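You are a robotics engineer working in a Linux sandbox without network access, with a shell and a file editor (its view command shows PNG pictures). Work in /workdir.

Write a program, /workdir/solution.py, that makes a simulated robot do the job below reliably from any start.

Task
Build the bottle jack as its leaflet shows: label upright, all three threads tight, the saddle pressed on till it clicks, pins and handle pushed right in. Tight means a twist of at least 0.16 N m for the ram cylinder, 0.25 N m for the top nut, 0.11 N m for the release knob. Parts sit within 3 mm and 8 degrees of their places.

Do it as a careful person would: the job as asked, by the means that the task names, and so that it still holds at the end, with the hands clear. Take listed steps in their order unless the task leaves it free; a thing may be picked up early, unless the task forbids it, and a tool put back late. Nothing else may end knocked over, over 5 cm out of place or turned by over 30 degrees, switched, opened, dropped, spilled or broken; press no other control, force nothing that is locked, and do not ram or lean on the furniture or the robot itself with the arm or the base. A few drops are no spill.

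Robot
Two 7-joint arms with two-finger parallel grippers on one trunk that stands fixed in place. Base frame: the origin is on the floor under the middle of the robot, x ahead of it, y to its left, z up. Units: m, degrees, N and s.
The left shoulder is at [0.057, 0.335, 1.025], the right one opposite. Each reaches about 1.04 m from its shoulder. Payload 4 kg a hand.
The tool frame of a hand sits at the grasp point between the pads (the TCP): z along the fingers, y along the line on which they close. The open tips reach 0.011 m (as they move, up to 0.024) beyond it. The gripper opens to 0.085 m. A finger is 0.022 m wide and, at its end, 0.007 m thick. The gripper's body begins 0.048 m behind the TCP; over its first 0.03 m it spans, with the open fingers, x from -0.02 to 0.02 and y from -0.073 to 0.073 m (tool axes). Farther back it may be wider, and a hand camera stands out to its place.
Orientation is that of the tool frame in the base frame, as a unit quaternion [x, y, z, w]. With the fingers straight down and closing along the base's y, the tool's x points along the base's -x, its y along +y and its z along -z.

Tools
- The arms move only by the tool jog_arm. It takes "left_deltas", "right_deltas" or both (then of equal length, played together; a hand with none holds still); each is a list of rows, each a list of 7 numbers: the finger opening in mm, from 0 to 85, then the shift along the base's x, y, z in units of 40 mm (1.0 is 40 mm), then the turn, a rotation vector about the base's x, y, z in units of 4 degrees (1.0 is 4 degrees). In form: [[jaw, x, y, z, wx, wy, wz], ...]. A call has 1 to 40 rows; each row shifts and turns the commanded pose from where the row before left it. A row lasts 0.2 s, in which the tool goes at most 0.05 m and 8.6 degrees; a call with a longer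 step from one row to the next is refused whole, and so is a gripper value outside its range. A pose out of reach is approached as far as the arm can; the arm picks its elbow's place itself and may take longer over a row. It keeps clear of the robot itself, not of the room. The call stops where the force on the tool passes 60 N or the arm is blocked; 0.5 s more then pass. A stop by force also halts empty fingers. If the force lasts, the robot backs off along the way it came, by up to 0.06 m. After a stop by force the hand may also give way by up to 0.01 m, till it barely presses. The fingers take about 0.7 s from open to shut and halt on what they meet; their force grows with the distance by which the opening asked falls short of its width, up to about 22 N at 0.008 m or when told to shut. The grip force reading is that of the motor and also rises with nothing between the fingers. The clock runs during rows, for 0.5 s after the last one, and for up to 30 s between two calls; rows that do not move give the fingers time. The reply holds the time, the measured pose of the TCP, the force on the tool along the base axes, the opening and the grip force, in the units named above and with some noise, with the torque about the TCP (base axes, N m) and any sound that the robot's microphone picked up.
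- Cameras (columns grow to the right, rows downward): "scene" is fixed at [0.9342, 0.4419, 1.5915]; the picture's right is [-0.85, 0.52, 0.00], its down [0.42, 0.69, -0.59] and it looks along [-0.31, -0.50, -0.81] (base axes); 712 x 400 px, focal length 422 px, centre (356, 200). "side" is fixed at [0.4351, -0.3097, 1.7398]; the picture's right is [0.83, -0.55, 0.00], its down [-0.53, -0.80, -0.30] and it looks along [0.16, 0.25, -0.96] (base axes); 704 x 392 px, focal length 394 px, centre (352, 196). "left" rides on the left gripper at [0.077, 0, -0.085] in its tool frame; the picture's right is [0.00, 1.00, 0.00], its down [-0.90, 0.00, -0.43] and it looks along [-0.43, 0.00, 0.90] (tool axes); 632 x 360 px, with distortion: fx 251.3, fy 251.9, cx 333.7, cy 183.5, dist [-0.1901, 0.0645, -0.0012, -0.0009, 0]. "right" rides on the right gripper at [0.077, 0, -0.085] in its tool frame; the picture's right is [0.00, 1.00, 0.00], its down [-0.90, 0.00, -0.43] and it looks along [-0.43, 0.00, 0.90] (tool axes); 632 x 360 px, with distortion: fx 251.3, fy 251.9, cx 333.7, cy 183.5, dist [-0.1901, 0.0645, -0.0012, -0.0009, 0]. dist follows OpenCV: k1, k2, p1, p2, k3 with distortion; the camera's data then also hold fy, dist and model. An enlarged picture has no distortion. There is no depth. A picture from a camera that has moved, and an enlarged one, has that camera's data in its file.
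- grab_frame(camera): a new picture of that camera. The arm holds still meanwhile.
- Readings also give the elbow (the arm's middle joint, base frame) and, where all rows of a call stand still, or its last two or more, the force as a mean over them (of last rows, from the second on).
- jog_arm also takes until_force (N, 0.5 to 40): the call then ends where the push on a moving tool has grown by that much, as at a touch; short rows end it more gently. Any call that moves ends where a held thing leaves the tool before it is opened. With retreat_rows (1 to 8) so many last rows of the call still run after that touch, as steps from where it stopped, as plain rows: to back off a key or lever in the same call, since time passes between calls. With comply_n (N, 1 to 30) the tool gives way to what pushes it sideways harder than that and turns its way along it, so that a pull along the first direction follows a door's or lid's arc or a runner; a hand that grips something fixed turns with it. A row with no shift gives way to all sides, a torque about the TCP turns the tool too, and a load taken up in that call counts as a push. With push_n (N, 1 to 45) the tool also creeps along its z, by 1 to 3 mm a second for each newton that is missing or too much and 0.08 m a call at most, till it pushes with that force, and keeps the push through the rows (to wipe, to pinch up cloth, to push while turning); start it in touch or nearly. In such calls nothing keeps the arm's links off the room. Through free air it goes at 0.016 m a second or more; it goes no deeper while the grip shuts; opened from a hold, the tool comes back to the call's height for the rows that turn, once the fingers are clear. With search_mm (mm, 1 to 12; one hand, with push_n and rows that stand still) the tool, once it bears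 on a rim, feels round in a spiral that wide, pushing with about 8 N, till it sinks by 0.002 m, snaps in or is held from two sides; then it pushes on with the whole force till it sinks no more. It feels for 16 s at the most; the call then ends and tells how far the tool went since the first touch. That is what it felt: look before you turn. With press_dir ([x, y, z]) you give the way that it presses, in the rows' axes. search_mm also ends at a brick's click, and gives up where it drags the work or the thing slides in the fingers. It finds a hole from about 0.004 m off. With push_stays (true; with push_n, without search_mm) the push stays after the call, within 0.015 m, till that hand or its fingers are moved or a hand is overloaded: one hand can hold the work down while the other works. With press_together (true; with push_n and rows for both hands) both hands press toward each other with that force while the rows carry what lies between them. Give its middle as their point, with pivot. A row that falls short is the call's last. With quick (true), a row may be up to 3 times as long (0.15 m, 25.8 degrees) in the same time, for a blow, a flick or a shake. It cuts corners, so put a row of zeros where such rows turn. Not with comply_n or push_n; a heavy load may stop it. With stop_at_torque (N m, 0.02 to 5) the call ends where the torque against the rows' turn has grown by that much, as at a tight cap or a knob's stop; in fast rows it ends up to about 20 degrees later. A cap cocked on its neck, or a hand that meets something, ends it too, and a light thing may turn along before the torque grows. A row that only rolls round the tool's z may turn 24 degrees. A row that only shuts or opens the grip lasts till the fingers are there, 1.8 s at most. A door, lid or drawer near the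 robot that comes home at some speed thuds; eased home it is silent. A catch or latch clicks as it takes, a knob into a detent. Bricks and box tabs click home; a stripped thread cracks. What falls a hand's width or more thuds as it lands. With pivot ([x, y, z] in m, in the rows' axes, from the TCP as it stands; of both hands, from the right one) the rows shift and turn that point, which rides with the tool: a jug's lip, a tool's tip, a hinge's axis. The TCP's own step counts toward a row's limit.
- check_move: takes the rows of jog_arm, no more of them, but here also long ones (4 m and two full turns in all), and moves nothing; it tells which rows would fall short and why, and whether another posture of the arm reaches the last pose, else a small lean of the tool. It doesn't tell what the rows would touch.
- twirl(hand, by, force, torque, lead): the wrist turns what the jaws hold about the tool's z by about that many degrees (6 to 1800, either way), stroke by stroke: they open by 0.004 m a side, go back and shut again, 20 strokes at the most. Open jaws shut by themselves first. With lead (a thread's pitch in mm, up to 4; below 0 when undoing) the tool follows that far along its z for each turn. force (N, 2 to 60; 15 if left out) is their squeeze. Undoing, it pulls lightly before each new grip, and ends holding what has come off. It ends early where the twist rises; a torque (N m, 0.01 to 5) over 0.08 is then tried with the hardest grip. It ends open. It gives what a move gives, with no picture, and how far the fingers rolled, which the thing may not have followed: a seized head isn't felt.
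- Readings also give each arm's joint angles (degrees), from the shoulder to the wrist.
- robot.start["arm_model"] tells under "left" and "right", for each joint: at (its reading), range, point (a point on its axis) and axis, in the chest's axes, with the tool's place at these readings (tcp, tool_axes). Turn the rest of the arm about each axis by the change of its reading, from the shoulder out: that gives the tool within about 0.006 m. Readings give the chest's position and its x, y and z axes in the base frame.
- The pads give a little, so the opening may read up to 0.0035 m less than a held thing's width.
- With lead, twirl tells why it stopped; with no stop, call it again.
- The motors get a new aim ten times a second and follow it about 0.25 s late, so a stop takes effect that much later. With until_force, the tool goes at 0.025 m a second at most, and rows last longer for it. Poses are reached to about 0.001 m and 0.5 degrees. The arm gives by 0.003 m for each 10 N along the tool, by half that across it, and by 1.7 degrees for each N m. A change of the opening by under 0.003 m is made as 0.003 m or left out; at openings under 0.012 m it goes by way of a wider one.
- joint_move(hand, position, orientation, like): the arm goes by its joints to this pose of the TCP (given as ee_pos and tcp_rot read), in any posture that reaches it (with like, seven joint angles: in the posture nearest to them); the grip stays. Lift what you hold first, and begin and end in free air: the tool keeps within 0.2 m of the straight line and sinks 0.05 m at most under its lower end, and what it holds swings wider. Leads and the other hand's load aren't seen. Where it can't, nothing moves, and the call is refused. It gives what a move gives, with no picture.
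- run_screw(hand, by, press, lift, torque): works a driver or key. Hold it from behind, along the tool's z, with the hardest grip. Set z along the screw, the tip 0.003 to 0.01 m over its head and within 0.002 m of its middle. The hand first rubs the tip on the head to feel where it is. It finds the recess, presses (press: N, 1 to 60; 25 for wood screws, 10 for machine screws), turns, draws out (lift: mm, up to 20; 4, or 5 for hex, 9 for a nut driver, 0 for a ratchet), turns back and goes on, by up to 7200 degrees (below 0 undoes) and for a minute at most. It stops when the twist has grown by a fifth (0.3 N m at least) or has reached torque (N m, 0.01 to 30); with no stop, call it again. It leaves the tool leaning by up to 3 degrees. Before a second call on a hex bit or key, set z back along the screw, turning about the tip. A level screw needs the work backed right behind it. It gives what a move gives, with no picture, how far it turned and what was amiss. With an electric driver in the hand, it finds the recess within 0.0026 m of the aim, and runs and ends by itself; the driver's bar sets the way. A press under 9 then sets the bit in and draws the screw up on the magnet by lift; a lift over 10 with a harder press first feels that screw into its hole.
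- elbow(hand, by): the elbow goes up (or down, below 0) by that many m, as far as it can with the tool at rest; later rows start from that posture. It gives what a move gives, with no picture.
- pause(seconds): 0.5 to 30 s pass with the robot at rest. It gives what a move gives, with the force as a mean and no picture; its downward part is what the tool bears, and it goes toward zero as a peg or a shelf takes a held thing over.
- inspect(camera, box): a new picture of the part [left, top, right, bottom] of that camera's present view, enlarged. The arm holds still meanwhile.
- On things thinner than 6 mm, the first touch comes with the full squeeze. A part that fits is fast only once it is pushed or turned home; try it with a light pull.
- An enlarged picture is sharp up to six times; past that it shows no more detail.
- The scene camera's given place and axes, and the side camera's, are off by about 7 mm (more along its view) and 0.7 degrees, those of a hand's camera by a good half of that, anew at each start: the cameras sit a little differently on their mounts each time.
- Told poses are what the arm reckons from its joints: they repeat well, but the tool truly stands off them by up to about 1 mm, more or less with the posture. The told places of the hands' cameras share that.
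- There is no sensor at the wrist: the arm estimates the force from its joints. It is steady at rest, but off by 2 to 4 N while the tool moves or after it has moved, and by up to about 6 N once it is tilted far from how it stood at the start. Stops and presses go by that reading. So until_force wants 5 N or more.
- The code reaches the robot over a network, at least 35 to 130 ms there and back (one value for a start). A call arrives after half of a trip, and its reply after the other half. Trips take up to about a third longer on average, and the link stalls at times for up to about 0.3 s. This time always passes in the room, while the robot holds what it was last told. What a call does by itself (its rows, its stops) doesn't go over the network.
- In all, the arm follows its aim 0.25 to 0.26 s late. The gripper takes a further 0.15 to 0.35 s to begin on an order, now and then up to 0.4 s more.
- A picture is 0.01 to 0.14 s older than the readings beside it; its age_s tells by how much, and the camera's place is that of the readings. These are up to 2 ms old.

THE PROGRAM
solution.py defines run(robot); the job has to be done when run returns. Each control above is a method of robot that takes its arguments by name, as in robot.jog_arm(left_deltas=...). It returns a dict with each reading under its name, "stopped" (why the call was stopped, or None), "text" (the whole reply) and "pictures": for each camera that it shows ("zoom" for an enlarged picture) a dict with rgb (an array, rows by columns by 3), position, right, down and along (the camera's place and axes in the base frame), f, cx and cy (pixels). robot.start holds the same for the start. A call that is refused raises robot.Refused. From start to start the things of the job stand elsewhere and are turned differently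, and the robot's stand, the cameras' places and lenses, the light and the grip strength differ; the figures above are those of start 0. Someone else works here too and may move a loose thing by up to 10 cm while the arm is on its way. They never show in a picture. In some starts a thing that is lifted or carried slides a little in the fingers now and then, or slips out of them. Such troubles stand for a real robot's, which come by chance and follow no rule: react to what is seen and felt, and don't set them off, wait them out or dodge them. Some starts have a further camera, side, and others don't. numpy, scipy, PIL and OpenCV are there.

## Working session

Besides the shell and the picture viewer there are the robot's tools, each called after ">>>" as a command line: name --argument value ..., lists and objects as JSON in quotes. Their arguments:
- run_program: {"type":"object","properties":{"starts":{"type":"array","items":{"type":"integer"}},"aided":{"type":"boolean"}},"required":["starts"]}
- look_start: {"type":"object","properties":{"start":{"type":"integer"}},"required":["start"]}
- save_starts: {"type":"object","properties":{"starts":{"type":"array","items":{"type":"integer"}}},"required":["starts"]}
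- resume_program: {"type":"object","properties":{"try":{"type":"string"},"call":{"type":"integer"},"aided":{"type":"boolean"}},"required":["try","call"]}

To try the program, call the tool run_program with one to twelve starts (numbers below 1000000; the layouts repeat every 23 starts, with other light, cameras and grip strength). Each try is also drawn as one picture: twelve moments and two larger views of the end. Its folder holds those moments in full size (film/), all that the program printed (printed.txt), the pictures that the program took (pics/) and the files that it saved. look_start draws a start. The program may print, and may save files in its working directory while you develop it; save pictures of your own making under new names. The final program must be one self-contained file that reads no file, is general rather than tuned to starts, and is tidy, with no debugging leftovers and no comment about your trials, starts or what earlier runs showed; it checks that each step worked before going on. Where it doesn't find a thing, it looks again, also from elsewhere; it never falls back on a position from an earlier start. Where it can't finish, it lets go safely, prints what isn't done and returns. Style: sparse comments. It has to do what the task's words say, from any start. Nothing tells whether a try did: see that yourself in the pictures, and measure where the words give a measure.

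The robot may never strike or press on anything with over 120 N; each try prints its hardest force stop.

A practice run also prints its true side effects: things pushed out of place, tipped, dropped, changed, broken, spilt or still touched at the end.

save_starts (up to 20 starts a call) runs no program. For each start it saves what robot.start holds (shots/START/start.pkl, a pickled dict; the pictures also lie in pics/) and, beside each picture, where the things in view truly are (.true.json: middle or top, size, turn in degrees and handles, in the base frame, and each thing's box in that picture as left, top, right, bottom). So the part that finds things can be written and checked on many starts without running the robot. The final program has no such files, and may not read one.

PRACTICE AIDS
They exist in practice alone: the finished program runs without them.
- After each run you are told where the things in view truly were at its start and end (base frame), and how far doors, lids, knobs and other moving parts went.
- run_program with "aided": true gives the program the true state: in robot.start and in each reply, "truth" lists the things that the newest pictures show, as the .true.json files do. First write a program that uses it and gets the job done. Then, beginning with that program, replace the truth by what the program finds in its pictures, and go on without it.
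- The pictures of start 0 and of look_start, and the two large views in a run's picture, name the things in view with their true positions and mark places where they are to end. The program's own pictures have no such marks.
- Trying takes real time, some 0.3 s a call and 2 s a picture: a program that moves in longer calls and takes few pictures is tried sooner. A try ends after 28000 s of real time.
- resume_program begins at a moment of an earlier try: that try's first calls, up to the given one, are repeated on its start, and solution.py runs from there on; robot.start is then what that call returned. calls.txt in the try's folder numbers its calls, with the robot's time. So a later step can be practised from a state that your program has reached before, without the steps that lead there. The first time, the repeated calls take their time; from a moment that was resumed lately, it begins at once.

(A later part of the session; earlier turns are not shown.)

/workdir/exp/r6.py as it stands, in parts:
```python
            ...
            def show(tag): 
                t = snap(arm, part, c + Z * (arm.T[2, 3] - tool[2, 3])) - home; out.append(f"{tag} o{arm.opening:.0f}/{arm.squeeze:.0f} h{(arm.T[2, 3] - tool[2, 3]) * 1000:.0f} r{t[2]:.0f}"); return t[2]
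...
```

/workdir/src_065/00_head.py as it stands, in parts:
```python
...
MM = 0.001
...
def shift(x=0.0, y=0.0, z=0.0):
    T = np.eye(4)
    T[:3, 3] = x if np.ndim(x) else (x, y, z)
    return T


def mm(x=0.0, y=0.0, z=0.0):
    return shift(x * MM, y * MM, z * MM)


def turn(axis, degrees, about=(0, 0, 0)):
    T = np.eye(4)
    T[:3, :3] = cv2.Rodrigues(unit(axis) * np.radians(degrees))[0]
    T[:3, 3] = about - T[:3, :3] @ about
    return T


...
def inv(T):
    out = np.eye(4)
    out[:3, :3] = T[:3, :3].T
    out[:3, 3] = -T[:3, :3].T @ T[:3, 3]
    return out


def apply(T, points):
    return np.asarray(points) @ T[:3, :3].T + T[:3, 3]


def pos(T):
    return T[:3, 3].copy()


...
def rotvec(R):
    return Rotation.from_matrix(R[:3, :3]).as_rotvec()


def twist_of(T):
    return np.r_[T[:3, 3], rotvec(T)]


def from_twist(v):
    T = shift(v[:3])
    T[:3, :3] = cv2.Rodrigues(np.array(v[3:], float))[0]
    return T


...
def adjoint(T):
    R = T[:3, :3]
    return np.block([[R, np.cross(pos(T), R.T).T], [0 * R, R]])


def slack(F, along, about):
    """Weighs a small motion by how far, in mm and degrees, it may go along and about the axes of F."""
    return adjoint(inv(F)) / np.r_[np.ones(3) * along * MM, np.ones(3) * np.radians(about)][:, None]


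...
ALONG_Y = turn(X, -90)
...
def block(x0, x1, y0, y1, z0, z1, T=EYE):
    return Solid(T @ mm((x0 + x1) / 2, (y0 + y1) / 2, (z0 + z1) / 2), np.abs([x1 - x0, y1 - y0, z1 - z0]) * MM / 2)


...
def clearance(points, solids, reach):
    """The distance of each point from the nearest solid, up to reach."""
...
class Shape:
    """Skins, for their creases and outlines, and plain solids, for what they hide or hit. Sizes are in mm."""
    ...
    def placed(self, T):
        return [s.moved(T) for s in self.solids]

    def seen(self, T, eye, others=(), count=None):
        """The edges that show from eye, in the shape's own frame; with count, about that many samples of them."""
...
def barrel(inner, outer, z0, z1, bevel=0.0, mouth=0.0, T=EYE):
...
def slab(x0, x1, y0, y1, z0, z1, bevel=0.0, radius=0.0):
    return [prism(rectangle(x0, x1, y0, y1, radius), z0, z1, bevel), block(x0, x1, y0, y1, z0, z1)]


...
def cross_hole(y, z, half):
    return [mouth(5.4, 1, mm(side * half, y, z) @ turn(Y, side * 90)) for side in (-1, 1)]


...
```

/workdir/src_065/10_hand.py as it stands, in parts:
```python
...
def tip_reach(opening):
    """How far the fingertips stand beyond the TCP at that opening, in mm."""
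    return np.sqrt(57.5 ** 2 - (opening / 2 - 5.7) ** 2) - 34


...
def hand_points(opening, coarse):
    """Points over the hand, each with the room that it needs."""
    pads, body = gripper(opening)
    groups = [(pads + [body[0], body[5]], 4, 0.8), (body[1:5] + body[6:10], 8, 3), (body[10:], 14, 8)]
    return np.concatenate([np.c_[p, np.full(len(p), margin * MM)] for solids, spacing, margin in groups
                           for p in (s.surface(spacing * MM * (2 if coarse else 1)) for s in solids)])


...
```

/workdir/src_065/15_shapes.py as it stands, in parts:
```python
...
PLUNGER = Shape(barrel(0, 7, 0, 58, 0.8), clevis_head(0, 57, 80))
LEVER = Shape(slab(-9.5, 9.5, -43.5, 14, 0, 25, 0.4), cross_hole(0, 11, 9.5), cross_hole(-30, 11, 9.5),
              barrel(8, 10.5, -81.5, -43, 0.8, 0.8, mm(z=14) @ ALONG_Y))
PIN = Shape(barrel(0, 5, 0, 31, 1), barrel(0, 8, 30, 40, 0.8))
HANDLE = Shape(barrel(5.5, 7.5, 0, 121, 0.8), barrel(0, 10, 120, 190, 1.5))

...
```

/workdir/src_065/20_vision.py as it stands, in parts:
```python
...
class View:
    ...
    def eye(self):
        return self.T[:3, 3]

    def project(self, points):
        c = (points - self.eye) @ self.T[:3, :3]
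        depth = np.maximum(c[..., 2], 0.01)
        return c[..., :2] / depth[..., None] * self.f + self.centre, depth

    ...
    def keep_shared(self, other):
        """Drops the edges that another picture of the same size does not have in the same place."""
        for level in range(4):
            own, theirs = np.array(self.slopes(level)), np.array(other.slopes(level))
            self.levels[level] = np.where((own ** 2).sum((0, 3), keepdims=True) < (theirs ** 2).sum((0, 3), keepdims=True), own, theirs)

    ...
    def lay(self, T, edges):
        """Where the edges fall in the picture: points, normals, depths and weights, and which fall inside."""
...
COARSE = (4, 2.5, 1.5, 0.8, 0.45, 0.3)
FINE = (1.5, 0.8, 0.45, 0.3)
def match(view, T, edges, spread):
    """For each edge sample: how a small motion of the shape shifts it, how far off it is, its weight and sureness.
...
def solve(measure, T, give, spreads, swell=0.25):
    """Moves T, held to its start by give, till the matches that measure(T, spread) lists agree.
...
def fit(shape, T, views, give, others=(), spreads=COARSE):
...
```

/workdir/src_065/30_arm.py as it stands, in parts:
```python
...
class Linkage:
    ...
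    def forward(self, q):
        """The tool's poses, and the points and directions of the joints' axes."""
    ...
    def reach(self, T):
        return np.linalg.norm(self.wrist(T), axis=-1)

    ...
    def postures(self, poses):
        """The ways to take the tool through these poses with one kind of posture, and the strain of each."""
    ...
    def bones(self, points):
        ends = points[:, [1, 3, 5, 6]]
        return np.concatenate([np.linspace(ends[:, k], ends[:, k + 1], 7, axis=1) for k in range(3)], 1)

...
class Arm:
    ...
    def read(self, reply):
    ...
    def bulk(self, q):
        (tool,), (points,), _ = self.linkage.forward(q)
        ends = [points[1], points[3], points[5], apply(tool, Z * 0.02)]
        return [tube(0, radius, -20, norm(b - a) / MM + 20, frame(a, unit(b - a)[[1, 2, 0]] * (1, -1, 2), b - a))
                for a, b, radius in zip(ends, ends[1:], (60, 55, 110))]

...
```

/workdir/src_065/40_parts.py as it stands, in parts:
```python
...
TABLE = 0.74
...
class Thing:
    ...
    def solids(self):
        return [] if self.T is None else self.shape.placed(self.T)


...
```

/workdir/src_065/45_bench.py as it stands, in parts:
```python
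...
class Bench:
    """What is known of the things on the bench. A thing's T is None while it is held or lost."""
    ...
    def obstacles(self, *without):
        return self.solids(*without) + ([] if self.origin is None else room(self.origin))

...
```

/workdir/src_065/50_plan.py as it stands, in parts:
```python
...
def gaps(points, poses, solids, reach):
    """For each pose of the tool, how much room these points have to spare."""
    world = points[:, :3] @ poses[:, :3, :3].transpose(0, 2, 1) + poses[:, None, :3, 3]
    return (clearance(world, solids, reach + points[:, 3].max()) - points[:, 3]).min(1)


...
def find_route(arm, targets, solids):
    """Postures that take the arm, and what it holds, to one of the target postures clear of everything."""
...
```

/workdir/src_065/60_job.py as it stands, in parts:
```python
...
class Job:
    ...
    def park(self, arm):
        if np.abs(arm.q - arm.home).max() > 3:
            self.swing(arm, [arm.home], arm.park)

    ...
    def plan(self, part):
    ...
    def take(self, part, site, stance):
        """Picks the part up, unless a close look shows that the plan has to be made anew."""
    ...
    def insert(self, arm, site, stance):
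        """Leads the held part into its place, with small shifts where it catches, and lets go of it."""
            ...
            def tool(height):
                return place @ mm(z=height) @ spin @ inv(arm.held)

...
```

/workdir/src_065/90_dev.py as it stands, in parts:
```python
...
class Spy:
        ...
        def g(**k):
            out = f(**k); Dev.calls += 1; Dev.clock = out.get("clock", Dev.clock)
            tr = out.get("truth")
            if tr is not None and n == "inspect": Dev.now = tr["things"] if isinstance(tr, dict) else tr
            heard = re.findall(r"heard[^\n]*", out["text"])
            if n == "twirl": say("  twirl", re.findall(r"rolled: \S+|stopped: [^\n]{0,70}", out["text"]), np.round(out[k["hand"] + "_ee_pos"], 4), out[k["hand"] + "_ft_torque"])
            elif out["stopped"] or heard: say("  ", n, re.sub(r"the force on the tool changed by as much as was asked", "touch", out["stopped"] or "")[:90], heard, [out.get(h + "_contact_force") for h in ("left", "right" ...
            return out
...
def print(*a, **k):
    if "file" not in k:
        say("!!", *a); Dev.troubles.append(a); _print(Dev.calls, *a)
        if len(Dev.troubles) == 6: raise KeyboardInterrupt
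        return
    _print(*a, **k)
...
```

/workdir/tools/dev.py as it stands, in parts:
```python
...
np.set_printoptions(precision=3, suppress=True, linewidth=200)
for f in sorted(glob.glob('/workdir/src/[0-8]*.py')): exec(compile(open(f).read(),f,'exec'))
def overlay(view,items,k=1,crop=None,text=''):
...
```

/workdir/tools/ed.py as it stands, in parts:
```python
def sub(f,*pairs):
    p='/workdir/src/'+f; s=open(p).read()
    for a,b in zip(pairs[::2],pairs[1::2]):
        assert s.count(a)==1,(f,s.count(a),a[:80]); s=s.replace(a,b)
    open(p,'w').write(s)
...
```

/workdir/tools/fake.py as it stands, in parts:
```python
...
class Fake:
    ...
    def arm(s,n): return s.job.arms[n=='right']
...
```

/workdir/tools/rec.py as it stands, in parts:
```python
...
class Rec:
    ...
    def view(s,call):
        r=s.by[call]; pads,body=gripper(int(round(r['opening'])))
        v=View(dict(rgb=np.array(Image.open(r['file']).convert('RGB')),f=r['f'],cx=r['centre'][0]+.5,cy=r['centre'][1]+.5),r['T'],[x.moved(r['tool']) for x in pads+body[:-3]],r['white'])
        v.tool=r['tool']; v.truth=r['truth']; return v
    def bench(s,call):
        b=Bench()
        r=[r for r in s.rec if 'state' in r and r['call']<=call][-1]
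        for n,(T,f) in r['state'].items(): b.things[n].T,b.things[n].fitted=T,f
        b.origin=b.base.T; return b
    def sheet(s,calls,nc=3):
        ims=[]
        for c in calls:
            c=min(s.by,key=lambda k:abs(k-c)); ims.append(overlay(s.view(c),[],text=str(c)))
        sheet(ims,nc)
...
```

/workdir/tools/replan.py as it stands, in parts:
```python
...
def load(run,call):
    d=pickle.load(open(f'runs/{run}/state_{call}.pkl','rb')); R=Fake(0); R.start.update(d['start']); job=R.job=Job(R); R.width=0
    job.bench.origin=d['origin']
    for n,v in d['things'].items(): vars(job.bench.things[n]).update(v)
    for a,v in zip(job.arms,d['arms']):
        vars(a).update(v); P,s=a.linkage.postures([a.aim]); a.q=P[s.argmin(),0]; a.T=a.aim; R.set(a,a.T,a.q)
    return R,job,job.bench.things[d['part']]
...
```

```bash
cd /workdir && export OMP_NUM_THREADS=1 OPENBLAS_NUM_THREADS=1 && cat > /tmp/b.py <<'E'
import sys; sys.path.insert(0,'tools')
from rec import *
R=Rec('065_start6'); ims=[]
def crop(v,T,k=3,sh=LEVER,on=True):
    uv=v.project(apply(T,sh.hull))[0]; c=(uv.min(0)+uv.max(0))/2; h=np.ptp(uv,axis=0)/2+12
    return overlay(v,[(sh,T)] if on else [],k=k,crop=[*(c-h).astype(int),*(c+h).astype(int)])
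for c in (731,791):
    v=R.view(c); b=R.bench(c); T=b.things['lever'].T; T=fit(LEVER,T,[v],slack(T,(4,4,4),3),(),COARSE).T
    ims+= [crop(v,T,3,on=False),crop(v,T,3)]
v=R.view(582); T=R.bench(592).things['lever'].T
L=[r for r in R.rec if r['kind']=='load' and r['name']=='lever'][0]
v=R.view(L['call']); T=v.tool@L['held']; ims+=[crop(v,T,3,on=False),crop(v,T,3)]
sheet(ims,2); print(Image.open('/tmp/m.png').size)
E
python3 /tmp/b.py
```

```text
(1014, 2529)
```

View /tmp/m.png

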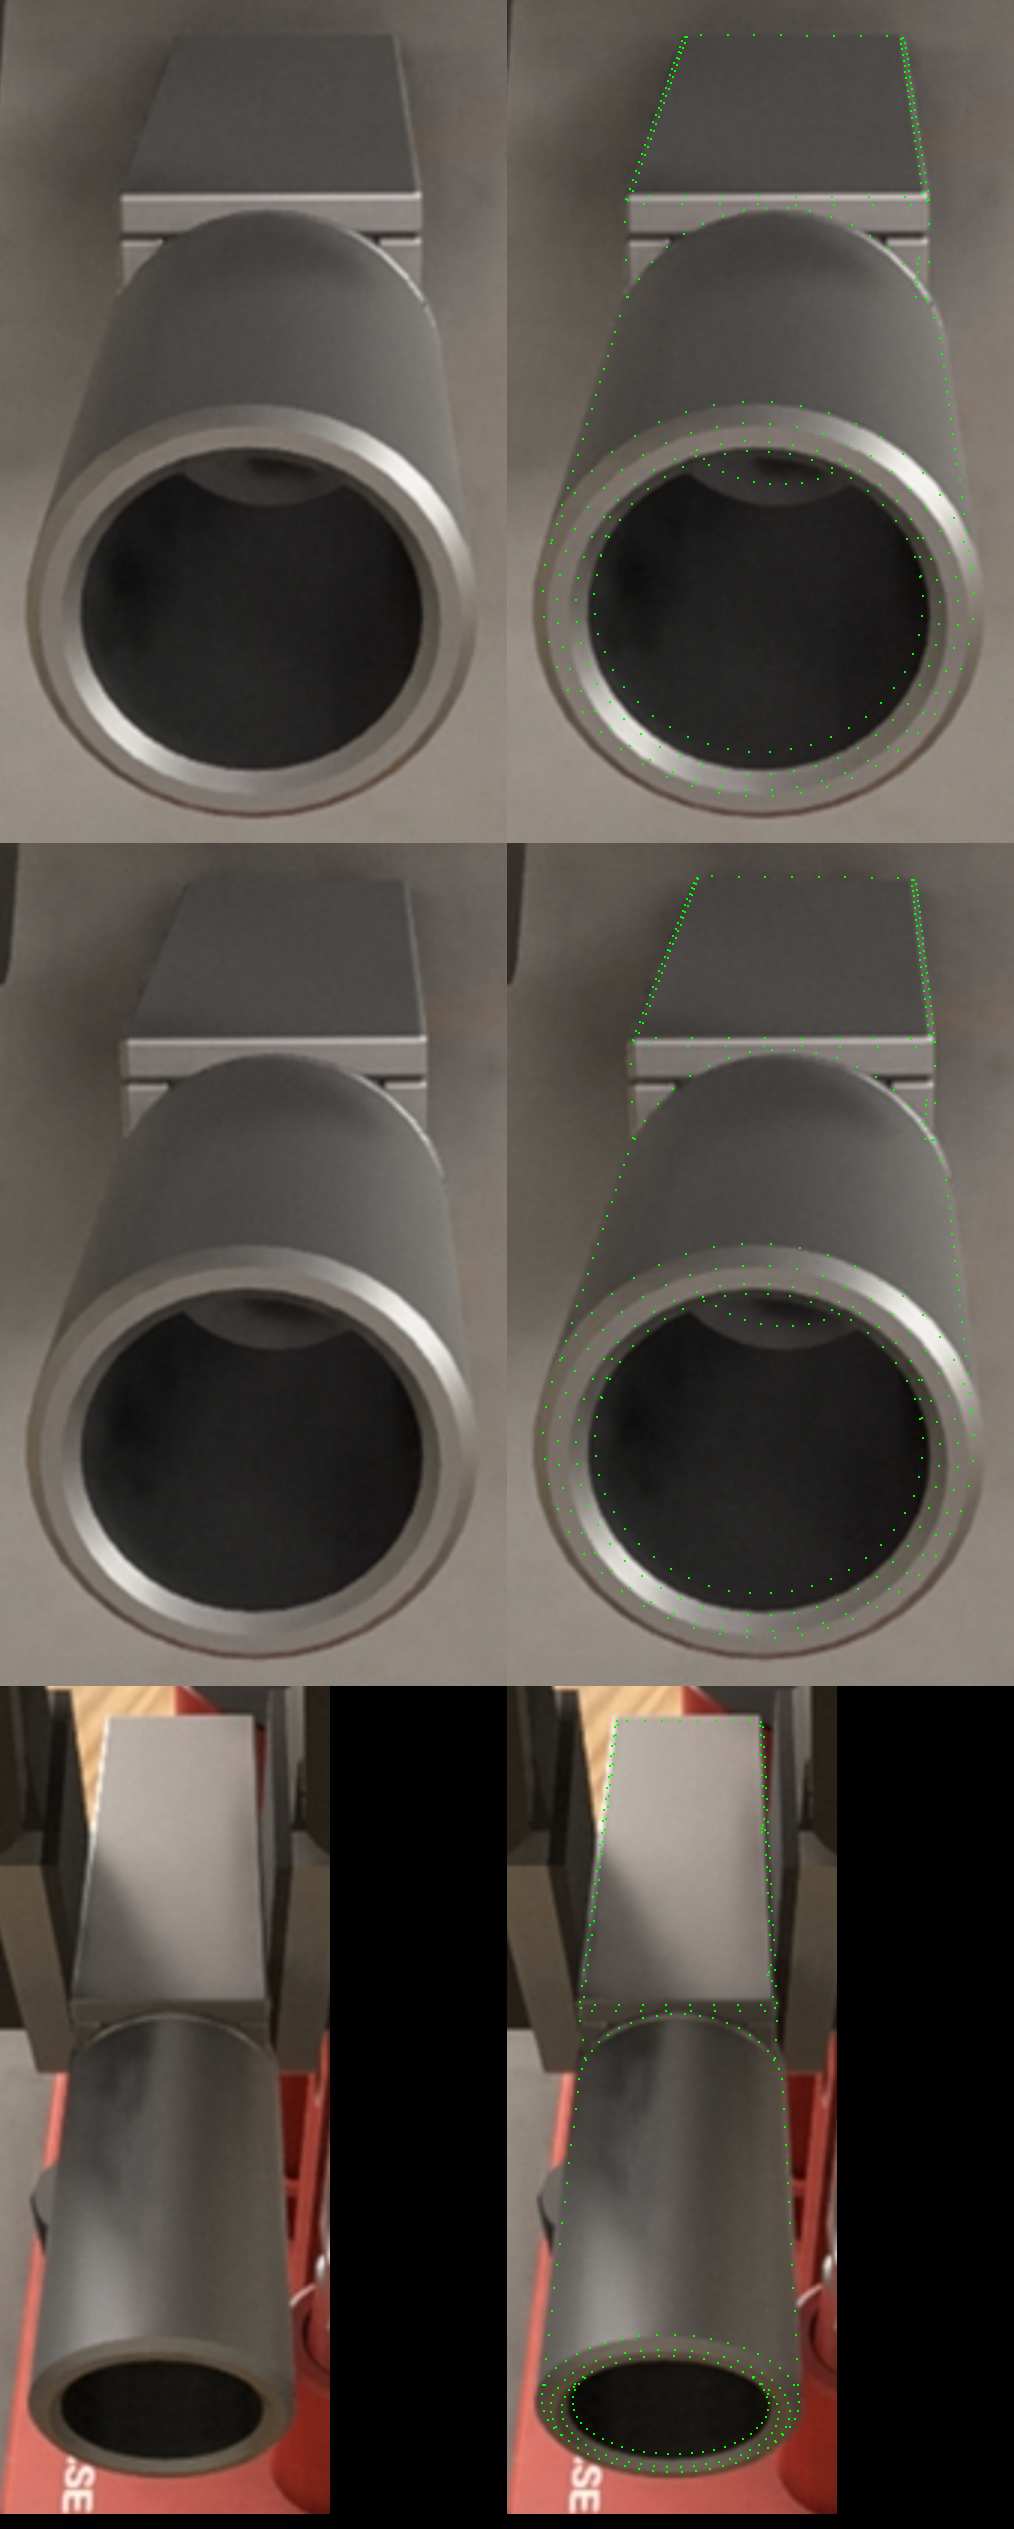

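```bash
cd /workdir && export OMP_NUM_THREADS=1 OPENBLAS_NUM_THREADS=1 && cat > tools/dims.py <<'E'
import sys; sys.path.insert(0,'tools')
from rec import *
def joint(build,P,free,sets,spreads=(1,.6,.4,.3,.2,.2)):
    """sets: [view,T,give,others]"""
    P=dict(P); P0=dict(P); T0=[s[1] for s in sets]; Ts=list(T0); n=len(free)
    for sp in np.repeat(spreads,2):
        sh=build(**P); dd=[]
        for k in free:
            for h in (0.003,-0.003):
                s2=build(**{**P,k:P[k]+h})
                if len(s2.at)==len(sh.at): break
            dd.append((s2.at-sh.at)/h)
        index={tuple(a):i for i,a in enumerate(np.c_[sh.at,sh.along])}
        N=n+6*len(sets); H=np.zeros((N,N)); g=np.zeros(N); sc=[]
        for i,(v,_,give,oth) in enumerate(sets):
            T=Ts[i]; e=sh.seen(T,v.eye,[*v.screens,*oth]); ins=v.lay(T,e)[4]; J,off,w,sure=match(v,T,e,sp*MM)
            ids=np.array([index[tuple(a)] for a in np.c_[e.at,e.along][ins]]); A=np.zeros((len(off),N)); A[:,n+6*i:n+6*i+6]=J[:,:6]
            for j,d in enumerate(dd): A[:,j]=(J[:,:3]*d[ids]).sum(1)
            W=w*sure/(6*MM*(sp*MM)**2); H+=A.T@(A*W[:,None]); g+=A.T@(W*off); sc.append(w@sure/w.sum())
            S=give@adjoint(T0[i]); K=S.T@S; sl=slice(n+6*i,n+6*i+6); H[sl,sl]+=K; g[sl]-=K@twist_of(inv(T0[i])@T)
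        H[:n,:n]+=np.eye(n)/0.5**2; g[:n]-=np.array([P[k]-P0[k] for k in free])/0.5**2
        x=np.linalg.solve(H,g)
        for j,k in enumerate(free): P[k]+=x[j]
        Ts=[T@from_twist(x[n+6*i:n+6*i+6]) for i,T in enumerate(Ts)]
    sd=np.sqrt(np.diag(np.linalg.inv(H)))
    print(' '.join(f"{k}={P[k]:.2f}({sd[j]:.2f})" for j,k in enumerate(free)),'\nscores',np.round(sc,2))
    return P,Ts
E
cat > /tmp/a.py <<'E'
import sys; sys.path.insert(0,'tools')
from dims import *
def build(w=9.5,h=25,y0=-43.5,y1=14,r=10.5,ri=8,ye=-81.5,zs=14,c=0.8,m=0.8,bev=0.4):
    return Shape(slab(-w, w, y0, y1, 0, h, bev), cross_hole(0, 11, w), cross_hole(-30, 11, w), barrel(ri, r, ye, y0+.5, c, m, mm(z=zs) @ ALONG_Y))
P=dict(w=9.5,h=25,y0=-43.8,y1=14,r=10.7,ri=8.2,ye=-82,zs=14,c=0.7,m=0.8,bev=0.3); H=build(**P)
sets=[]; loads=[]
for run in ['065_start13','065_start9','065_start2','065_start7','065_start22','065_start6','065_start12','062_start10','057_start1','057_start14']:
    R=Rec(run)
    L=[r for r in R.rec if r['kind']=='load' and r['name']=='lever'][0]
    v=R.view(L['call']); v.keep_shared(R.view(L['call']-2)); T=v.tool@L['held']; pinch=v.tool@mm(z=tip_reach(19)-7)
    sets.append([v,T,slack(pinch,(1.5,0.4,0.3),(0.4,.5,0.6)),[]]); loads.append((v,T))
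    for S in [r for r in R.rec if r['kind']=='spot' and r['name']=='lever'][:4]:
        v2=R.view(S['call']+1); b=R.bench(S['call']); T2=b.things['lever'].T; oth=b.solids(b.things['lever'])
        give=slack(shift(apply(T2,H.centre)),(4,4,.25),(.3,.3,5)); T2=fit(H,T2,[v2],give,oth,COARSE).T
        sets.append([v2,T2,give,oth])
    for S in [r for r in R.rec if r['kind']=='base' and r['state']['lever'][1]]:
        c=S['call']+2
        if c in R.by and S['state']['post pin'][0] is None or S['state']['plunger pin'][0] is None and c in R.by:
            v3=R.view(c); b=R.bench(S['call']); T3=b.base.T@b.things['lever'].goal; oth=b.solids(b.things['lever'])
            Lr=[r for r in R.rec if r['kind']=='load' and r['call']<=c][-1]
            if 'pin' in Lr['name']: sets.append([v3,T3,slack(T3,(1,1,.5),(1,1,1)),oth+PIN.placed(v3.tool@Lr['held'])])
print(len(sets))
P,Ts=joint(build,P,['w','h','y0','y1','r','ri','ye','zs','c','m'],sets)
H=build(**P)
for v,T in loads:
    pinch=v.tool@mm(z=tip_reach(19)-7); g=fit(H,T,[v],slack(pinch,(4,0.4,4),(0.6,8,1)),(),FINE)
    print(round(g.score,2),(apply(inv(v.tool)@(g.T),H.centre)-apply(inv(v.tool)@T,H.centre))*1000,np.degrees(rotvec(inv(v.tool)@g.T@inv(T)@v.tool)))
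E
time python3 /tmp/a.py
```

```text
41
w=9.52(0.02) h=25.46(0.17) y0=-43.70(0.16) y1=13.50(0.21) r=10.96(0.02) ri=8.26(0.04) ye=-82.18(0.15) zs=13.57(0.18) c=0.87(0.03) m=0.85(0.04) 
scores [0.76 0.77 0.78 0.77 0.73 0.72 0.8  0.75 0.68 0.03 0.73 0.84 0.75 0.78 0.77 0.88 0.8  0.76 0.75 0.8  0.8  0.72 0.71 0.79 0.74 0.75 0.77 0.71 0.7  0.73 0.72 0.78 0.72 0.68 0.59 0.84 0.77 0.73 0.68
 0.85 0.77]
0.73 [0.12  0.165 0.212] [ 0.116 -0.024 -0.155]
0.67 [-0.04   0.043  0.01 ] [ 0.051 -0.525 -0.302]
0.62 [-0.269  0.001  0.242] [-0.034 -0.621 -0.302]
0.73 [-0.6    0.053 -0.124] [ 0.158 -0.327 -0.359]
0.73 [-0.834 -0.018  0.347] [-0.018 -0.46  -0.209]
0.68 [-0.323  0.161 -0.182] [ 0.4   -0.214 -0.347]
0.74 [0.353 0.079 0.071] [-0.017 -0.74  -0.05 ]
0.71 [ 0.144 -0.028 -0.105] [ 0.088 -0.294 -0.578]
0.66 [-0.405 -0.034  0.361] [ 0.259 -0.672 -0.322]
0.72 [-0.43   0.119  0.371] [ 0.165 -0.289 -0.341]
real	0m5.682s
user	0m5.226s
sys	0m0.367s
```

```bash
cd /workdir && export OMP_NUM_THREADS=1 OPENBLAS_NUM_THREADS=1 && python3 - <<'E'
s=open('/tmp/a.py').read()
s=s.replace("bev=0.4):","bev=0.4,hz=11,hy=-30):").replace("cross_hole(0, 11, w), cross_hole(-30, 11, w)","cross_hole(0, hz, w), cross_hole(hy, hz, w)").replace("bev=0.3); H","bev=0.3,hz=11,hy=-30); H").replace("'c','m'],sets)","'c','m','hz','hy'],sets)")
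s=s.replace("r=10.7,ri=8.2","r=11,ri=8.25")
s=s[:s.index("H=build(**P)\nfor v,T in loads")]+'''
out=[]
for S,T in zip(sets,Ts):
    if abs(S[1][2,3]-0.814)<0.002 and len(S[3]):
        d=inv(S[1])@T; out.append([*pos(d)*1000,*np.degrees(rotvec(d)),apply(d,[0,-.082,P['zs']*MM])[2]*1000,apply(d,[0,-.015,P['h']*MM])[2]*1000])
print(np.round(out,1)); print(np.median(out,0))
'''
open('/tmp/a2.py','w').write(s)
E
python3 /tmp/a2.py
```

```text
41
w=9.51(0.02) h=25.47(0.18) y0=-43.67(0.16) y1=13.48(0.21) r=10.97(0.02) ri=8.27(0.04) ye=-82.15(0.15) zs=13.59(0.19) c=0.87(0.03) m=0.85(0.04) hz=10.51(0.32) hy=-29.99(0.31) 
scores [0.76 0.77 0.78 0.77 0.73 0.72 0.8  0.75 0.68 0.03 0.73 0.84 0.76 0.78 0.77 0.88 0.8  0.76 0.76 0.79 0.8  0.72 0.71 0.79 0.73 0.75 0.77 0.71 0.69 0.74 0.73 0.8  0.72 0.68 0.59 0.84 0.77 0.73 0.68
 0.85 0.77]
[[ 0.4 -0.8  0.2  0.   0.3 -0.1 13.7 25.7]
 [ 1.7 -0.4  0.5  0.3  0.  -0.1 13.7 25.9]
 [ 0.5 -0.2 -0.3  0.4 -0.4 -0.4 12.6 25. ]
 [ 0.4 -0.9  0.3  0.5 -0.5 -0.2 13.2 25.6]
 [-0.8  0.1 -0.2  0.1 -0.4  0.1 13.2 25.2]
 [ 1.2  0.3 -0.4  0.4 -0.4 -0.2 12.6 25. ]
 [ 0.4 -0.4 -0.3  0.3 -1.9 -0.1 12.9 25.1]
 [ 0.5 -0.3  0.1  0.2  0.2 -0.1 13.3 25.5]
 [-0.9 -1.2 -0.8  0.2  0.3  0.3 12.5 24.6]
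 [ 0.9  0.1 -0.6  0.2  0.4  0.1 12.7 24.8]
 [ 1.   0.2 -0.1  0.2 -1.3  0.3 13.3 25.4]
 [-0.4  0.   0.1  0.2  0.2 -0.3 13.4 25.5]
 [ 0.5 -0.6  0.4  0.5  0.3 -0.1 13.2 25.7]
 [ 0.3 -0.1  0.2  0.2  0.1  0.1 13.6 25.7]
 [ 0.5 -0.9  0.  -0.  -0.5  0.  13.6 25.5]
 [ 0.3 -1.1 -0.   0.2 -0.2 -0.3 13.3 25.4]
 [ 1.  -0.5  0.5  0.2 -0.2 -0.1 13.9 25.9]]
[ 0.453 -0.389  0.036  0.228 -0.209 -0.079 13.254 25.504]
```

```bash
cd /workdir && export OMP_NUM_THREADS=1 OPENBLAS_NUM_THREADS=1 && python3 - <<'E'
import sys; sys.path.insert(0,'tools')
from ed import *
sub('15_shapes.py','''LEVER = Shape(slab(-9.5, 9.5, -43.5, 14, 0, 25, 0.4), cross_hole(0, 11, 9.5), cross_hole(-30, 11, 9.5),
              barrel(8, 10.5, -81.5, -43, 0.8, 0.8, mm(z=14) @ ALONG_Y))''','''LEVER = Shape(slab(-9.5, 9.5, -43.7, 13.6, 0, 25.4, 0.3), cross_hole(0, 10.7, 9.5), cross_hole(-30, 10.7, 9.5),
              barrel(8.25, 11, -82.1, -43.2, 0.85, 0.85, mm(z=13.5) @ ALONG_Y))''',
'HANDLE = Shape(barrel(5.5, 7.5, 0, 121, 0.8), barrel(0, 10, 120, 190, 1.5))','HANDLE = Shape(barrel(5.5, 7.8, 0, 117, 0.8), barrel(0, 10, 116, 190, 2.2))')
E
cat > /tmp/a.py <<'E'
import sys; sys.path.insert(0,'tools')
from dims import *
def build(ri=5.5,r=7.8,g=116,R=10,L=190,c=.8,cg=2.2): return Shape(barrel(ri,r,0,g+1,c),barrel(0,R,g,L,cg))
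P=dict(ri=5.5,r=7.8,g=116,R=10,L=190,c=.8,cg=2.2); H=build(**P); sets=[]
for run in ['065_start13','065_start9','065_start2','065_start7','065_start22','065_start3','062_start10','057_start1']:
    R=Rec(run)
    L=[r for r in R.rec if r['kind']=='load' and r['name']=='handle'][0]
    v=R.view(L['call']); v.keep_shared(R.view(L['call']-2)); T=v.tool@mm(z=-.4)@L['held']; pinch=v.tool@mm(z=tip_reach(15)-7)
    sets.append([v,T,slack(pinch,(1.5,0.4,0.3),(0.4,.3,0.6)),[]])
    S=[r for r in R.rec if r['kind']=='spot' and r['name']=='handle'][0]
    v2=R.view(S['call']+1); b=R.bench(S['call']); T2=mm(z=.4)@b.things['handle'].T; oth=b.solids(b.things['handle'])
    give=slack(shift(apply(T2,H.centre)),(4,4,.25),(.3,.3,5)); sets.append([v2,fit(H,T2,[v2],give,oth,COARSE).T,give,oth])
    for S in [r for r in R.rec if r['kind']=='height' and r['name']=='handle'][-1:]:
        v3=R.view(S['call']+1); b=R.bench(S['call']); T3=b.base.T@mm(0,-97.3,87)@turn(X,95); oth=b.solids(b.things['handle']); give=slack(T3,(1,1,2),(1,1,1))
        f=fit(H,T3,[v3],give,oth,COARSE); sets.append([v3,f.T,give,oth]); print(run,round(f.score,2),show(inv(T3)@f.T),(apply(f.T,H.centre)*1000).round(1),[t['centre'] for t in v3.truth if 'handle' in t['name']])
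joint(build,P,list(P),sets)
E
python3 /tmp/a.py; python3 tools/replan.py 065_start6 718 2>&1 | tail -12
```

```text
065_start9 0.72 [0.56 0.04 1.27] rv [ 0.64 -0.07  0.22] [ 687.3 -212.9  817.6] [[0.686, -0.214, 0.819]]
065_start2 0.73 [0.85 0.01 0.6 ] rv [0.8  0.86 0.17] [ 599.  -147.9  817.3] [[0.599, -0.149, 0.819]]
065_start7 0.75 [0.92 0.05 0.49] rv [0.41 1.03 0.17] [ 706.7 -278.7  818. ] [[0.707, -0.28, 0.819]]
065_start22 0.64 [0.74 0.19 1.4 ] rv [0.25 0.46 0.39] [ 690.2 -213.6  818.3] [[0.69, -0.213, 0.819]]
065_start3 0.85 [-0.21  0.16  1.62] rv [-0.26 -0.79  0.06] [ 586.5 -150.7  819.2] [[0.586, -0.151, 0.819]]
062_start10 0.7 [-0.12  0.19  1.09] rv [ 0.36  0.06 -0.08] [ 679.  -205.6  818.2] [[0.679, -0.207, 0.819]]
057_start1 0.65 [ 0.36 -0.01  0.76] rv [ 0.58  0.49 -0.37] [ 600.2 -248.7  817.7] [[0.6, -0.25, 0.819]]
ri=5.76(0.20) r=7.81(0.01) g=115.36(0.09) R=9.76(0.01) L=189.83(0.17) c=0.58(0.06) cg=1.66(0.04) 
scores [0.78 0.81 0.76 0.78 0.96 0.76 0.74 0.95 0.84 0.82 0.95 0.77 0.82 0.94 0.72 0.83 0.91 0.74 0.78 0.95 0.77 0.75 0.95]
[ 23.  36. -15.  75. -20.  50. 117.] [0.544 0.111 1.001] [ 0.08  0.53 -0.84] [-0.78  0.56  0.28]
[ 42.  36.  -8.  98. -53.   5.  74.] [0.488 0.204 0.93 ] [ 0.36  0.6  -0.72] [0.2  0.7  0.69]
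[ 62.  36.  -1. 121. -85. -40.  31.] [0.45  0.005 0.863] [ 0.72  0.02 -0.7 ] [ 0.7  -0.02  0.72]
[ 58.  43.  -0. 117. -81. -38.  29.] [0.484 0.006 0.817] [ 0.7  -0.01 -0.71] [ 0.71 -0.01  0.7 ]
taken [ 56.  44.   1. 114. -81. -35.  32.] [0.512 0.005 0.817]
[ 57.  27.   1. 118. -86. -36.  42.] [0.51  0.    0.948] [ 0.77  0.07 -0.63] [ 0.63 -0.04  0.77]
[ 40.  33.   1. 100. -73.   1.   2.] [0.585 0.108 0.95 ] [ 0.55  0.47 -0.69] [ 0.78 -0.58  0.23]
[ 24.  39.   0.  82. -61.  38. -37.] [0.629 0.099 0.98 ] [ 0.26  0.7  -0.67] [ 0.62 -0.65 -0.44]
[  7.  45.  -0.  65. -48.  75. -76.] [ 0.627 -0.032  1.002] [-0.07  0.72 -0.69] [ 0.07 -0.69 -0.72]
[  8.  59.   0.  60. -49.  69. -71.] [ 0.672 -0.025  0.873] [-0.06  0.71 -0.71] [ 0.06 -0.7  -0.71]
[[-175. -126. -175.    2. -175. -117. -175.]
 [ 175.  126.  175.  145.  175.  117.  175.]]
```

```bash
cd /workdir && export OMP_NUM_THREADS=1 OPENBLAS_NUM_THREADS=1 && sed -n '728,738p' runs/065_start6/calls.txt | cut -c1-330; sed -n 1,60p tools/fake.py
```

```text
728 1509.2 s joint_move
729 1512.3 s joint_move
730 1513.4 s joint_move
731 1513.5 s inspect
732 1516.5 s jog_arm
733 1517.7 s jog_arm
734 1519.9 s jog_arm
735 1521.0 s joint_move
736 1525.7 s joint_move
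737 1526.7 s joint_move
738 1527.7 s jog_arm
import os,sys,json,time,traceback; sys.path.insert(0,'tools')
from dev import *
exec(open('tools/truthmap.py').read())
class Fake:
    class Refused(Exception): pass
    def __init__(s,k):
        s.start=pickle.load(open(f'shots/{k}/start.pkl','rb')); s.r=dict(s.start); s.r['text']=''; s.time=0; s.calls=0
    def set(s,a,T,q,text=''):
        n=a.name; s.r.update({f'{n}_ee_pos':pos(T),f'{n}_tcp_rot':Rotation.from_matrix(T[:3,:3]).as_quat(),f'{n}_joint angles':q,'text':text,'stopped':None}); s.calls+=1; return s.r
    def arm(s,n): return s.job.arms[n=='right']
    def jog_arm(s,left_deltas=None,right_deltas=None,until_force=None,**k):
        a=s.arm('left' if left_deltas else 'right'); T=a.aim.copy(); q=a.q; rows=left_deltas or right_deltas; assert len(rows)<=40
        for r in rows:
            assert norm(r[1:4])*.04<=.05 and norm(r[4:])*4<=8.6
            p=pos(T)+np.array(r[1:4])*.04; T=from_twist(np.r_[0,0,0,np.radians(np.array(r[4:])*4)])@T; T[:3,3]=p
            for _ in range(4):
                (t,),(P,),(A,)=a.linkage.forward(q); J=np.r_[np.cross(A,pos(t)-P).T,0.15*A.T]
                q=q+np.degrees(J.T@np.linalg.solve(J@J.T+1e-4*np.eye(6),np.r_[pos(T)-pos(t),0.15*rotvec(T[:3,:3]@t[:3,:3].T)]))
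            if a.linkage.reach(T)>0.733: print('   !reach',round(a.linkage.reach(T),3))
        if (np.abs(q)>np.abs(a.linkage.range).max(1)).any(): print('   !limit',q.round())
        s.time+=0.5+0.2*len(rows); jaw=rows[-1][0]
        s.r[f'{a.name}_opening']=(jaw if jaw else s.width)*MM
        return s.set(a,T,q,'heard: snap')
    def joint_move(s,hand,position,orientation,like):
        a=s.arm(hand); T=shift(position); T[:3,:3]=Rotation.from_quat(orientation).as_matrix(); s.time+=1+np.abs(like-a.q).max()/20
        return s.set(a,T,np.array(like))
    def twirl(s,hand,**k):
        a=s.arm(hand); return s.set(a,a.T,a.q,'fingers rolled: 500 torque asked for')
def go(k):
    R=Fake(k); job=R.job=Job(R); b=job.bench; R.width=0
    tr=list({(t['name'],tuple(t['centre'])):t for f in glob.glob(f'shots/{k}/pics/*.true.json') for t in json.load(open(f))['things']}.values())
    TP=true_poses(tr,b.things)
    if 'base' not in TP: TP['base']=shift(*{0:(0.689,-0.04),1:(0.589,-0.09),2:(0.589,0.01),3:(0.589,0.01)}.get(k,(0.639,-0.04)),0.74)@mm(10,34)
    def survey(self,arms,due):
        if self.origin is None:
            for n,T in TP.items(): self.things[n].T=T
            self.origin=self.base.T; c=self.things['ram cylinder']; c.lay=c.T is not None and abs(c.T[2,2])<.5
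    def height(self,part,arms,around):
        P=self.base.T@part.goal; part.T=frame(pos(P),part.T[:3,1],P[:3,2]); return 0.
    Bench.survey=survey; Job.prepare=lambda s:[a.move(mm(z=1120-a.T[2,3]/MM)@a.aim,30) for a in s.arms]; Bench.spot=lambda *a:None; Bench.spot_base=lambda *a:None; Bench.spot_load=lambda *a:True
    Bench.spot_place=lambda self,arm:self.base.T@arm.load.goal; Bench.height=height
    Arm.calibrate=lambda s:True; Arm.shoot=lambda *a:None; Arm.shoot_load=lambda a,way:(a.move(shift(way)@a.aim,8),a.move(shift(-way)@a.aim,8)); Job.settle_tank=lambda s,p:[s.travel(a,a.linkage.easiest(T),T) for a in s.arms for h in [unit(X-0.6*a.side*Y)] for T in [upright(p.centre+0.16*(Z-h),h)@turn(Y,-25)]]
    out=[]; plan,approach=Job.plan,Job.approach
    def tl(T): return round(angle(T[:3,2],-Z))
    def p(self,part):
        t=time.time(); m=plan(self,part)
        out.append(f"{part.name.split()[-1][:4]}{'' if m.end.target is not None else '>'} {m.pick.arm.name[0]}{tl(m.pick.tool)}/{tl(m.place.tool)} {m.total:.1f}"+(f"[{time.time()-t:.0f}s]" if time.time()-t>2 else '')); return m
    def ap(self,st): R.width=st.hold.width; approach(self,st)
    class J(Job): plan=p; approach=ap
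    job.__class__=J
    ins=Job.insert
    def insert(self,arm,site,stance):
        part=arm.load
        if part.shape is CYLINDER and not (os.environ.get('FLIP') and part.either_end and b.things['ram cylinder'].lay):
            g=arm.glide
            def glide(legs,touch=10):
                if len(legs)==5: legs=[(mm(z=4.5)@T,s) for T,s in legs]
                return g(legs,touch)
            arm.glide=glide; ins(self,arm,site,stance); del arm.glide
        else: ins(self,arm,site,stance)
```

```bash
cd /workdir && export OMP_NUM_THREADS=1 OPENBLAS_NUM_THREADS=1 && cat > /tmp/a.py <<'E'
import sys; sys.path.insert(0,'tools')
from replan import *
import replan, fake
np.set_printoptions(suppress=True,linewidth=200)
for call in (718,777,833):
    R,job,part=load('065_start6',call); m=job.plan(part); arm=m.pick.arm
    Bench.spot=lambda *a:None; R.width=m.pick.hold.width
    job.take(part,m.start,m.pick); print(arm.q.round(),'targets',m.place.postures[:,-1].round(),m.place.postures.shape, 'reach',arm.linkage.reach(m.place.look))
    solids=job.bench.obstacles()+arm.partner.bulk(arm.partner.home)
    for d in ([0,0,0],[2,0,0],[0,0,2]):
        H=arm.held; arm.held=mm(*d)@H; t=time.time()
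        try: print(d,len(find_route(arm,m.place.postures[:,-1],solids)),round(time.time()-t,1))
        except Trouble as e: print(d,e)
        arm.held=H
E
python3 /tmp/a.py
```

```text
[ 56.  44.   1. 114. -81. -35.  32.] targets [[  8.  59.   0.  60. -49.  69. -71.]
 [ 15.  59.  17.  60. -63.  76. -66.]
 [  1.  60. -17.  59. -34.  63. -78.]
 [ 24.  63.  40.  61. -80.  87. -62.]
 [ -7.  65. -39.  58. -12.  58. -89.]
 [ 24.  63.  40.  60. 100. -87. 117.]] (6, 5, 7) reach 0.6405915685319078
[0, 0, 0] 3 0.4
[2, 0, 0] 3 0.3
[0, 0, 2] 3 0.4Traceback (most recent call last):
  File "/tmp/a.py", line 8, in <module>
    job.take(part,m.start,m.pick); print(arm.q.round(),'targets',m.place.postures[:,-1].round(),m.place.postures.shape, 'reach',arm.linkage.reach(m.place.look))
    ~~~~~~~~^^^^^^^^^^^^^^^^^^^^^
  File "/workdir/src/60_job.py", line 115, in take
    self.approach(stance)
    ~~~~~~~~~~~~~^^^^^^^^
  File "/workdir/src/60_job.py", line 43, in approach
    self.travel(arm, stance.postures[:, 0], stance.tool @ mm(z=-BACK))
    ~~~~~~~~~~~^^^^^^^^^^^^^^^^^^^^^^^^^^^^^^^^^^^^^^^^^^^^^^^^^^^^^^^
  File "/workdir/src/60_job.py", line 37, in travel
    self.swing(arm, postures, T)
    ~~~~~~~~~~^^^^^^^^^^^^^^^^^^
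  File "/workdir/src/60_job.py", line 26, in swing
    *vias, q = find_route(arm, postures, self.bench.obstacles() + arm.partner.bulk(arm.partner.q))
               ~~~~~~~~~~^^^^^^^^^^^^^^^^^^^^^^^^^^^^^^^^^^^^^^^^^^^^^^^^^^^^^^^^^^^^^^^^^^^^^^^^^
  File "/workdir/src/50_plan.py", line 177, in find_route
    raise Trouble(f"there is no clear way for the {arm.name} arm")
dev.Trouble: there is no clear way for the right arm
```

```bash
cd /workdir && export OMP_NUM_THREADS=1 OPENBLAS_NUM_THREADS=1 && cat > /tmp/a.py <<'E'
import sys; sys.path.insert(0,'tools')
from replan import *
np.set_printoptions(suppress=True,linewidth=200,precision=3)
R,job,part=load('065_start6',777); m=job.plan(part); arm=m.pick.arm
print(arm.q.round(),m.pick.postures[:,0].round())
job.park(arm.partner)
solids=job.bench.obstacles()+arm.partner.bulk(arm.partner.q)
for q in [arm.q,*m.pick.postures[:,0]]:
    tools,joints,_=arm.linkage.forward(q); bones=arm.linkage.bones(joints)
    print(q.round(),arm.linkage.reach(tools),bones[:,-1,0],clearance(bones,solids,.1).min(),gaps(hand_points(31,True),tools,solids,25*MM),pos(tools[0]),tools[0][:3,2])
print(arm.opening, m.pick.hold.width+m.pick.hold.gap)
for o in (31,85): print(gaps(hand_points(o,True),tools,solids+[block(-700, 700, -900, 900, -100, 0, shift(0.9, 0, TABLE))],25*MM))
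E
python3 /tmp/a.py
```

```text
[-47.  25. -78.  85.  24.  90. 150.] [[  58.   43.   -0.  117.   99.   37. -150.]
 [  44.   45.  -21.  116.  101.   51. -147.]
 [  58.   43.    0.  117.  -81.  -37.   29.]
 [  74.   44.   22.  118.  -82.  -23.   25.]
 [  44.   45.  -21.  116.  -79.  -51.   33.]]
[-47.  25. -78.  85.  24.  90. 150.] [0.542] [0.44] 0.03800307275761457 [0.025] [ 0.44 -0.3   1.1 ] [ 0.  0. -1.]
[  58.   43.   -0.  117.   99.   37. -150.] [0.395] [0.382] 0.1 [0.01] [0.482 0.006 0.818] [ 0.698 -0.004 -0.716]
[  44.   45.  -21.  116.  101.   51. -147.] [0.395] [0.382] 0.1 [0.01] [0.482 0.006 0.818] [ 0.698 -0.004 -0.716]
[ 58.  43.   0. 117. -81. -37.  29.] [0.395] [0.382] 0.1 [0.01] [0.482 0.006 0.818] [ 0.698 -0.004 -0.716]
[ 74.  44.  22. 118. -82. -23.  25.] [0.395] [0.382] 0.1 [0.01] [0.482 0.006 0.818] [ 0.698 -0.004 -0.716]
[ 44.  45. -21. 116. -79. -51.  33.] [0.395] [0.382] 0.1 [0.01] [0.482 0.006 0.818] [ 0.698 -0.004 -0.716]
85.1 31
[0.01]
[0.025]
```

```bash
cd /workdir && export OMP_NUM_THREADS=1 OPENBLAS_NUM_THREADS=1 && cat > /tmp/a.py <<'E'
import sys; sys.path.insert(0,'tools')
from replan import *
np.set_printoptions(suppress=True,linewidth=200,precision=3)
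R,job,part=load('065_start6',718); m=job.plan(part); arm=m.pick.arm
Bench.spot=lambda *a:None; R.width=m.pick.hold.width
job.take(part,m.start,m.pick)
solids=job.bench.obstacles()+arm.partner.bulk(arm.partner.home)
for q in arm.linkage.postures([arm.T])[0]:
    arm.q=q; t=time.time()
    try: print(q.round(),len(find_route(arm,m.place.postures[:,-1],solids)),round(time.time()-t,1))
    except Trouble as e: print(q.round(),e,round(time.time()-t,1))
E
python3 /tmp/a.py
```

```text
Traceback (most recent call last):
  File "/tmp/a.py", line 10, in <module>
    try: print(q.round(),len(find_route(arm,m.place.postures[:,-1],solids)),round(time.time()-t,1))
                             ~~~~~~~~~~^^^^^^^^^^^^^^^^^^^^^^^^^^^^^^^^^^^
  File "/workdir/src/50_plan.py", line 170, in find_route
    ends = linkage.forward([arm.q, q])[0]
           ~~~~~~~~~~~~~~~^^^^^^^^^^^^
  File "/workdir/src/30_arm.py", line 46, in forward
    angles = np.radians(np.atleast_2d(q) - self.zero)
                        ~~~~~~~~~~~~~^^^
ValueError: setting an array element with a sequence. The requested array has an inhomogeneous shape after 1 dimensions. The detected shape was (2,) + inhomogeneous part.
```

```bash
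cd /workdir && export OMP_NUM_THREADS=1 OPENBLAS_NUM_THREADS=1 && sed -i 's/postures(\[arm.T\])\[0\]:/postures([arm.T])[0][:,0]:/' /tmp/a.py && python3 /tmp/a.py
```

```text
[  55.   44.   -0.  114.   99.   36. -148.] 3 0.3
[  70.   45.   21.  114.   97.   22. -152.] 3 0.3
[  41.   46.  -21.  113.  102.   50. -144.] 3 0.2
[  26.   55.  -45.  113.  107.   68. -139.] 3 0.2
[ 97.  67.  70. 115. -96.  20.  26.] 3 0.2
[  16.   70.  -68.  112.  115.   90. -131.] 3 0.2
[ 55.  44.  -0. 114. -81. -36.  32.] 3 0.3
[ 70.  45.  21. 114. -82. -22.  28.] 3 0.3
[ 41.  46. -21. 113. -78. -50.  36.] 3 0.3
[ 86.  52.  46. 115. -68.  -4.   7.] 3 0.2
[ 26.  55. -45. 113. -73. -68.  41.] 3 0.4
[  97.   67.   70.  115.   84.  -20. -154.] 3 0.3
[ 16.  70. -68. 112. -65. -90.  49.] 3 0.2
```

```bash
cd /workdir && export OMP_NUM_THREADS=1 OPENBLAS_NUM_THREADS=1 && sed -i "s#glob.glob('/workdir/src/\[0-8\]\*.py')#glob.glob('/workdir/'+__import__('os').environ.get('SRC','src')+'/[0-8]*.py')#" tools/dev.py && cat > /tmp/a.py <<'E'
import sys; sys.path.insert(0,'tools')
from replan import *
from rec import Rec
np.set_printoptions(suppress=True,linewidth=200,precision=3)
R,job,part=load('065_start6',718); m=job.plan(part); arm=m.pick.arm; print(m.total,show(m.pick.tool),show(m.place.look))
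RR=Rec('065_start6'); print('real',show(RR.by[731]['tool']))
Bench.spot=lambda *a:None; R.width=m.pick.hold.width
job.take(part,m.start,m.pick)
solids=job.bench.obstacles()+arm.partner.bulk(arm.partner.home)
for q in arm.linkage.postures([arm.T])[0][:3,0]:
  for o in (16,17,18,19):
    arm.q=q; t=time.time(); arm.opening=o
    try: print(q.round(),o,len(find_route(arm,m.place.postures[:,-1],solids)),round(time.time()-t,1))
    except Trouble as e: print(q.round(),e,round(time.time()-t,1))
E
SRC=src_065 python3 /tmp/a.py; grep -a "squeeze" runs/065_start6/log.txt | tail -3
```

```text
1.7904228568077087 [512.     5.49 788.95] rv [166.31  -1.12  68.24] [694.97  12.68 872.8 ] rv [-105.54   97.19   44.01]
real [483.8   5.5 817. ] rv [166.19  -1.24  68.26]
[  55.   44.   -0.  114.   99.   36. -148.] there is no clear way for the right arm 3.0
[  55.   44.   -0.  114.   99.   36. -148.] there is no clear way for the right arm 3.1
[  55.   44.   -0.  114.   99.   36. -148.] there is no clear way for the right arm 3.3
[  55.   44.   -0.  114.   99.   36. -148.] there is no clear way for the right arm 3.4
[  70.   45.   21.  114.   97.   22. -152.] there is no clear way for the right arm 3.5
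[  70.   45.   21.  114.   97.   22. -152.] there is no clear way for the right arm 3.6
[  70.   45.   21.  114.   97.   22. -152.] there is no clear way for the right arm 3.6
[  70.   45.   21.  114.   97.   22. -152.] there is no clear way for the right arm 3.8
[  41.   46.  -21.  113.  102.   50. -144.] there is no clear way for the right arm 3.6
[  41.   46.  -21.  113.  102.   50. -144.] there is no clear way for the right arm 3.5
[  41.   46.  -21.  113.  102.   50. -144.] there is no clear way for the right arm 3.6
[  41.   46.  -21.  113.  102.   50. -144.] there is no clear way for the right arm 3.6
 844  1672   squeeze [(0.0, 19.3, 27.9)] F [-0.2 -0.7  1.8] off [ 0.6  0.3 -0.3]
 905  1766   squeeze [(0.0, 19.3, 28.0)] F [-0.3 -0.5  2.5] off [ 0.6  0.5 -0.5]
 964  1855   squeeze [(0.0, 19.3, 27.8)] F [-0.6 -2.2  0.6] off [ 0.4 -0.3 -0.4]
```

```bash
cd /workdir && export OMP_NUM_THREADS=1 OPENBLAS_NUM_THREADS=1 && python3 - <<'E'
s=open('/tmp/a.py').read()
s=s[:s.index("for q in arm.linkage")]+'''
L=m.place.look; print('hand',gaps(hand_points(19,True),L[None],solids,.025),'load',clearance(apply(L@arm.held,part.shape.hull),solids,.025).min(), (pos(L)-pos(shift(m.end.out)@m.place.tool))*1000)
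'''
open('/tmp/a.py','w').write(s)
E
SRC=src_065 python3 /tmp/a.py; python3 /tmp/a.py
```

```text
1.7904228568077087 [512.     5.49 788.95] rv [166.31  -1.12  68.24] [694.97  12.68 872.8 ] rv [-105.54   97.19   44.01]
real [483.8   5.5 817. ] rv [166.19  -1.24  68.26]
hand [0.001] load -0.007616522709577614 [-3.013 35.874  0.052]
1.7904228568077087 [512.     5.49 788.95] rv [166.31  -1.12  68.24] [672.08 -25.37 872.84] rv [-105.54   97.19   44.01]
real [483.8   5.5 817. ] rv [166.19  -1.24  68.26]
hand [0.013] load 0.014955256925857276 [-25.909  -2.176   0.092]
```

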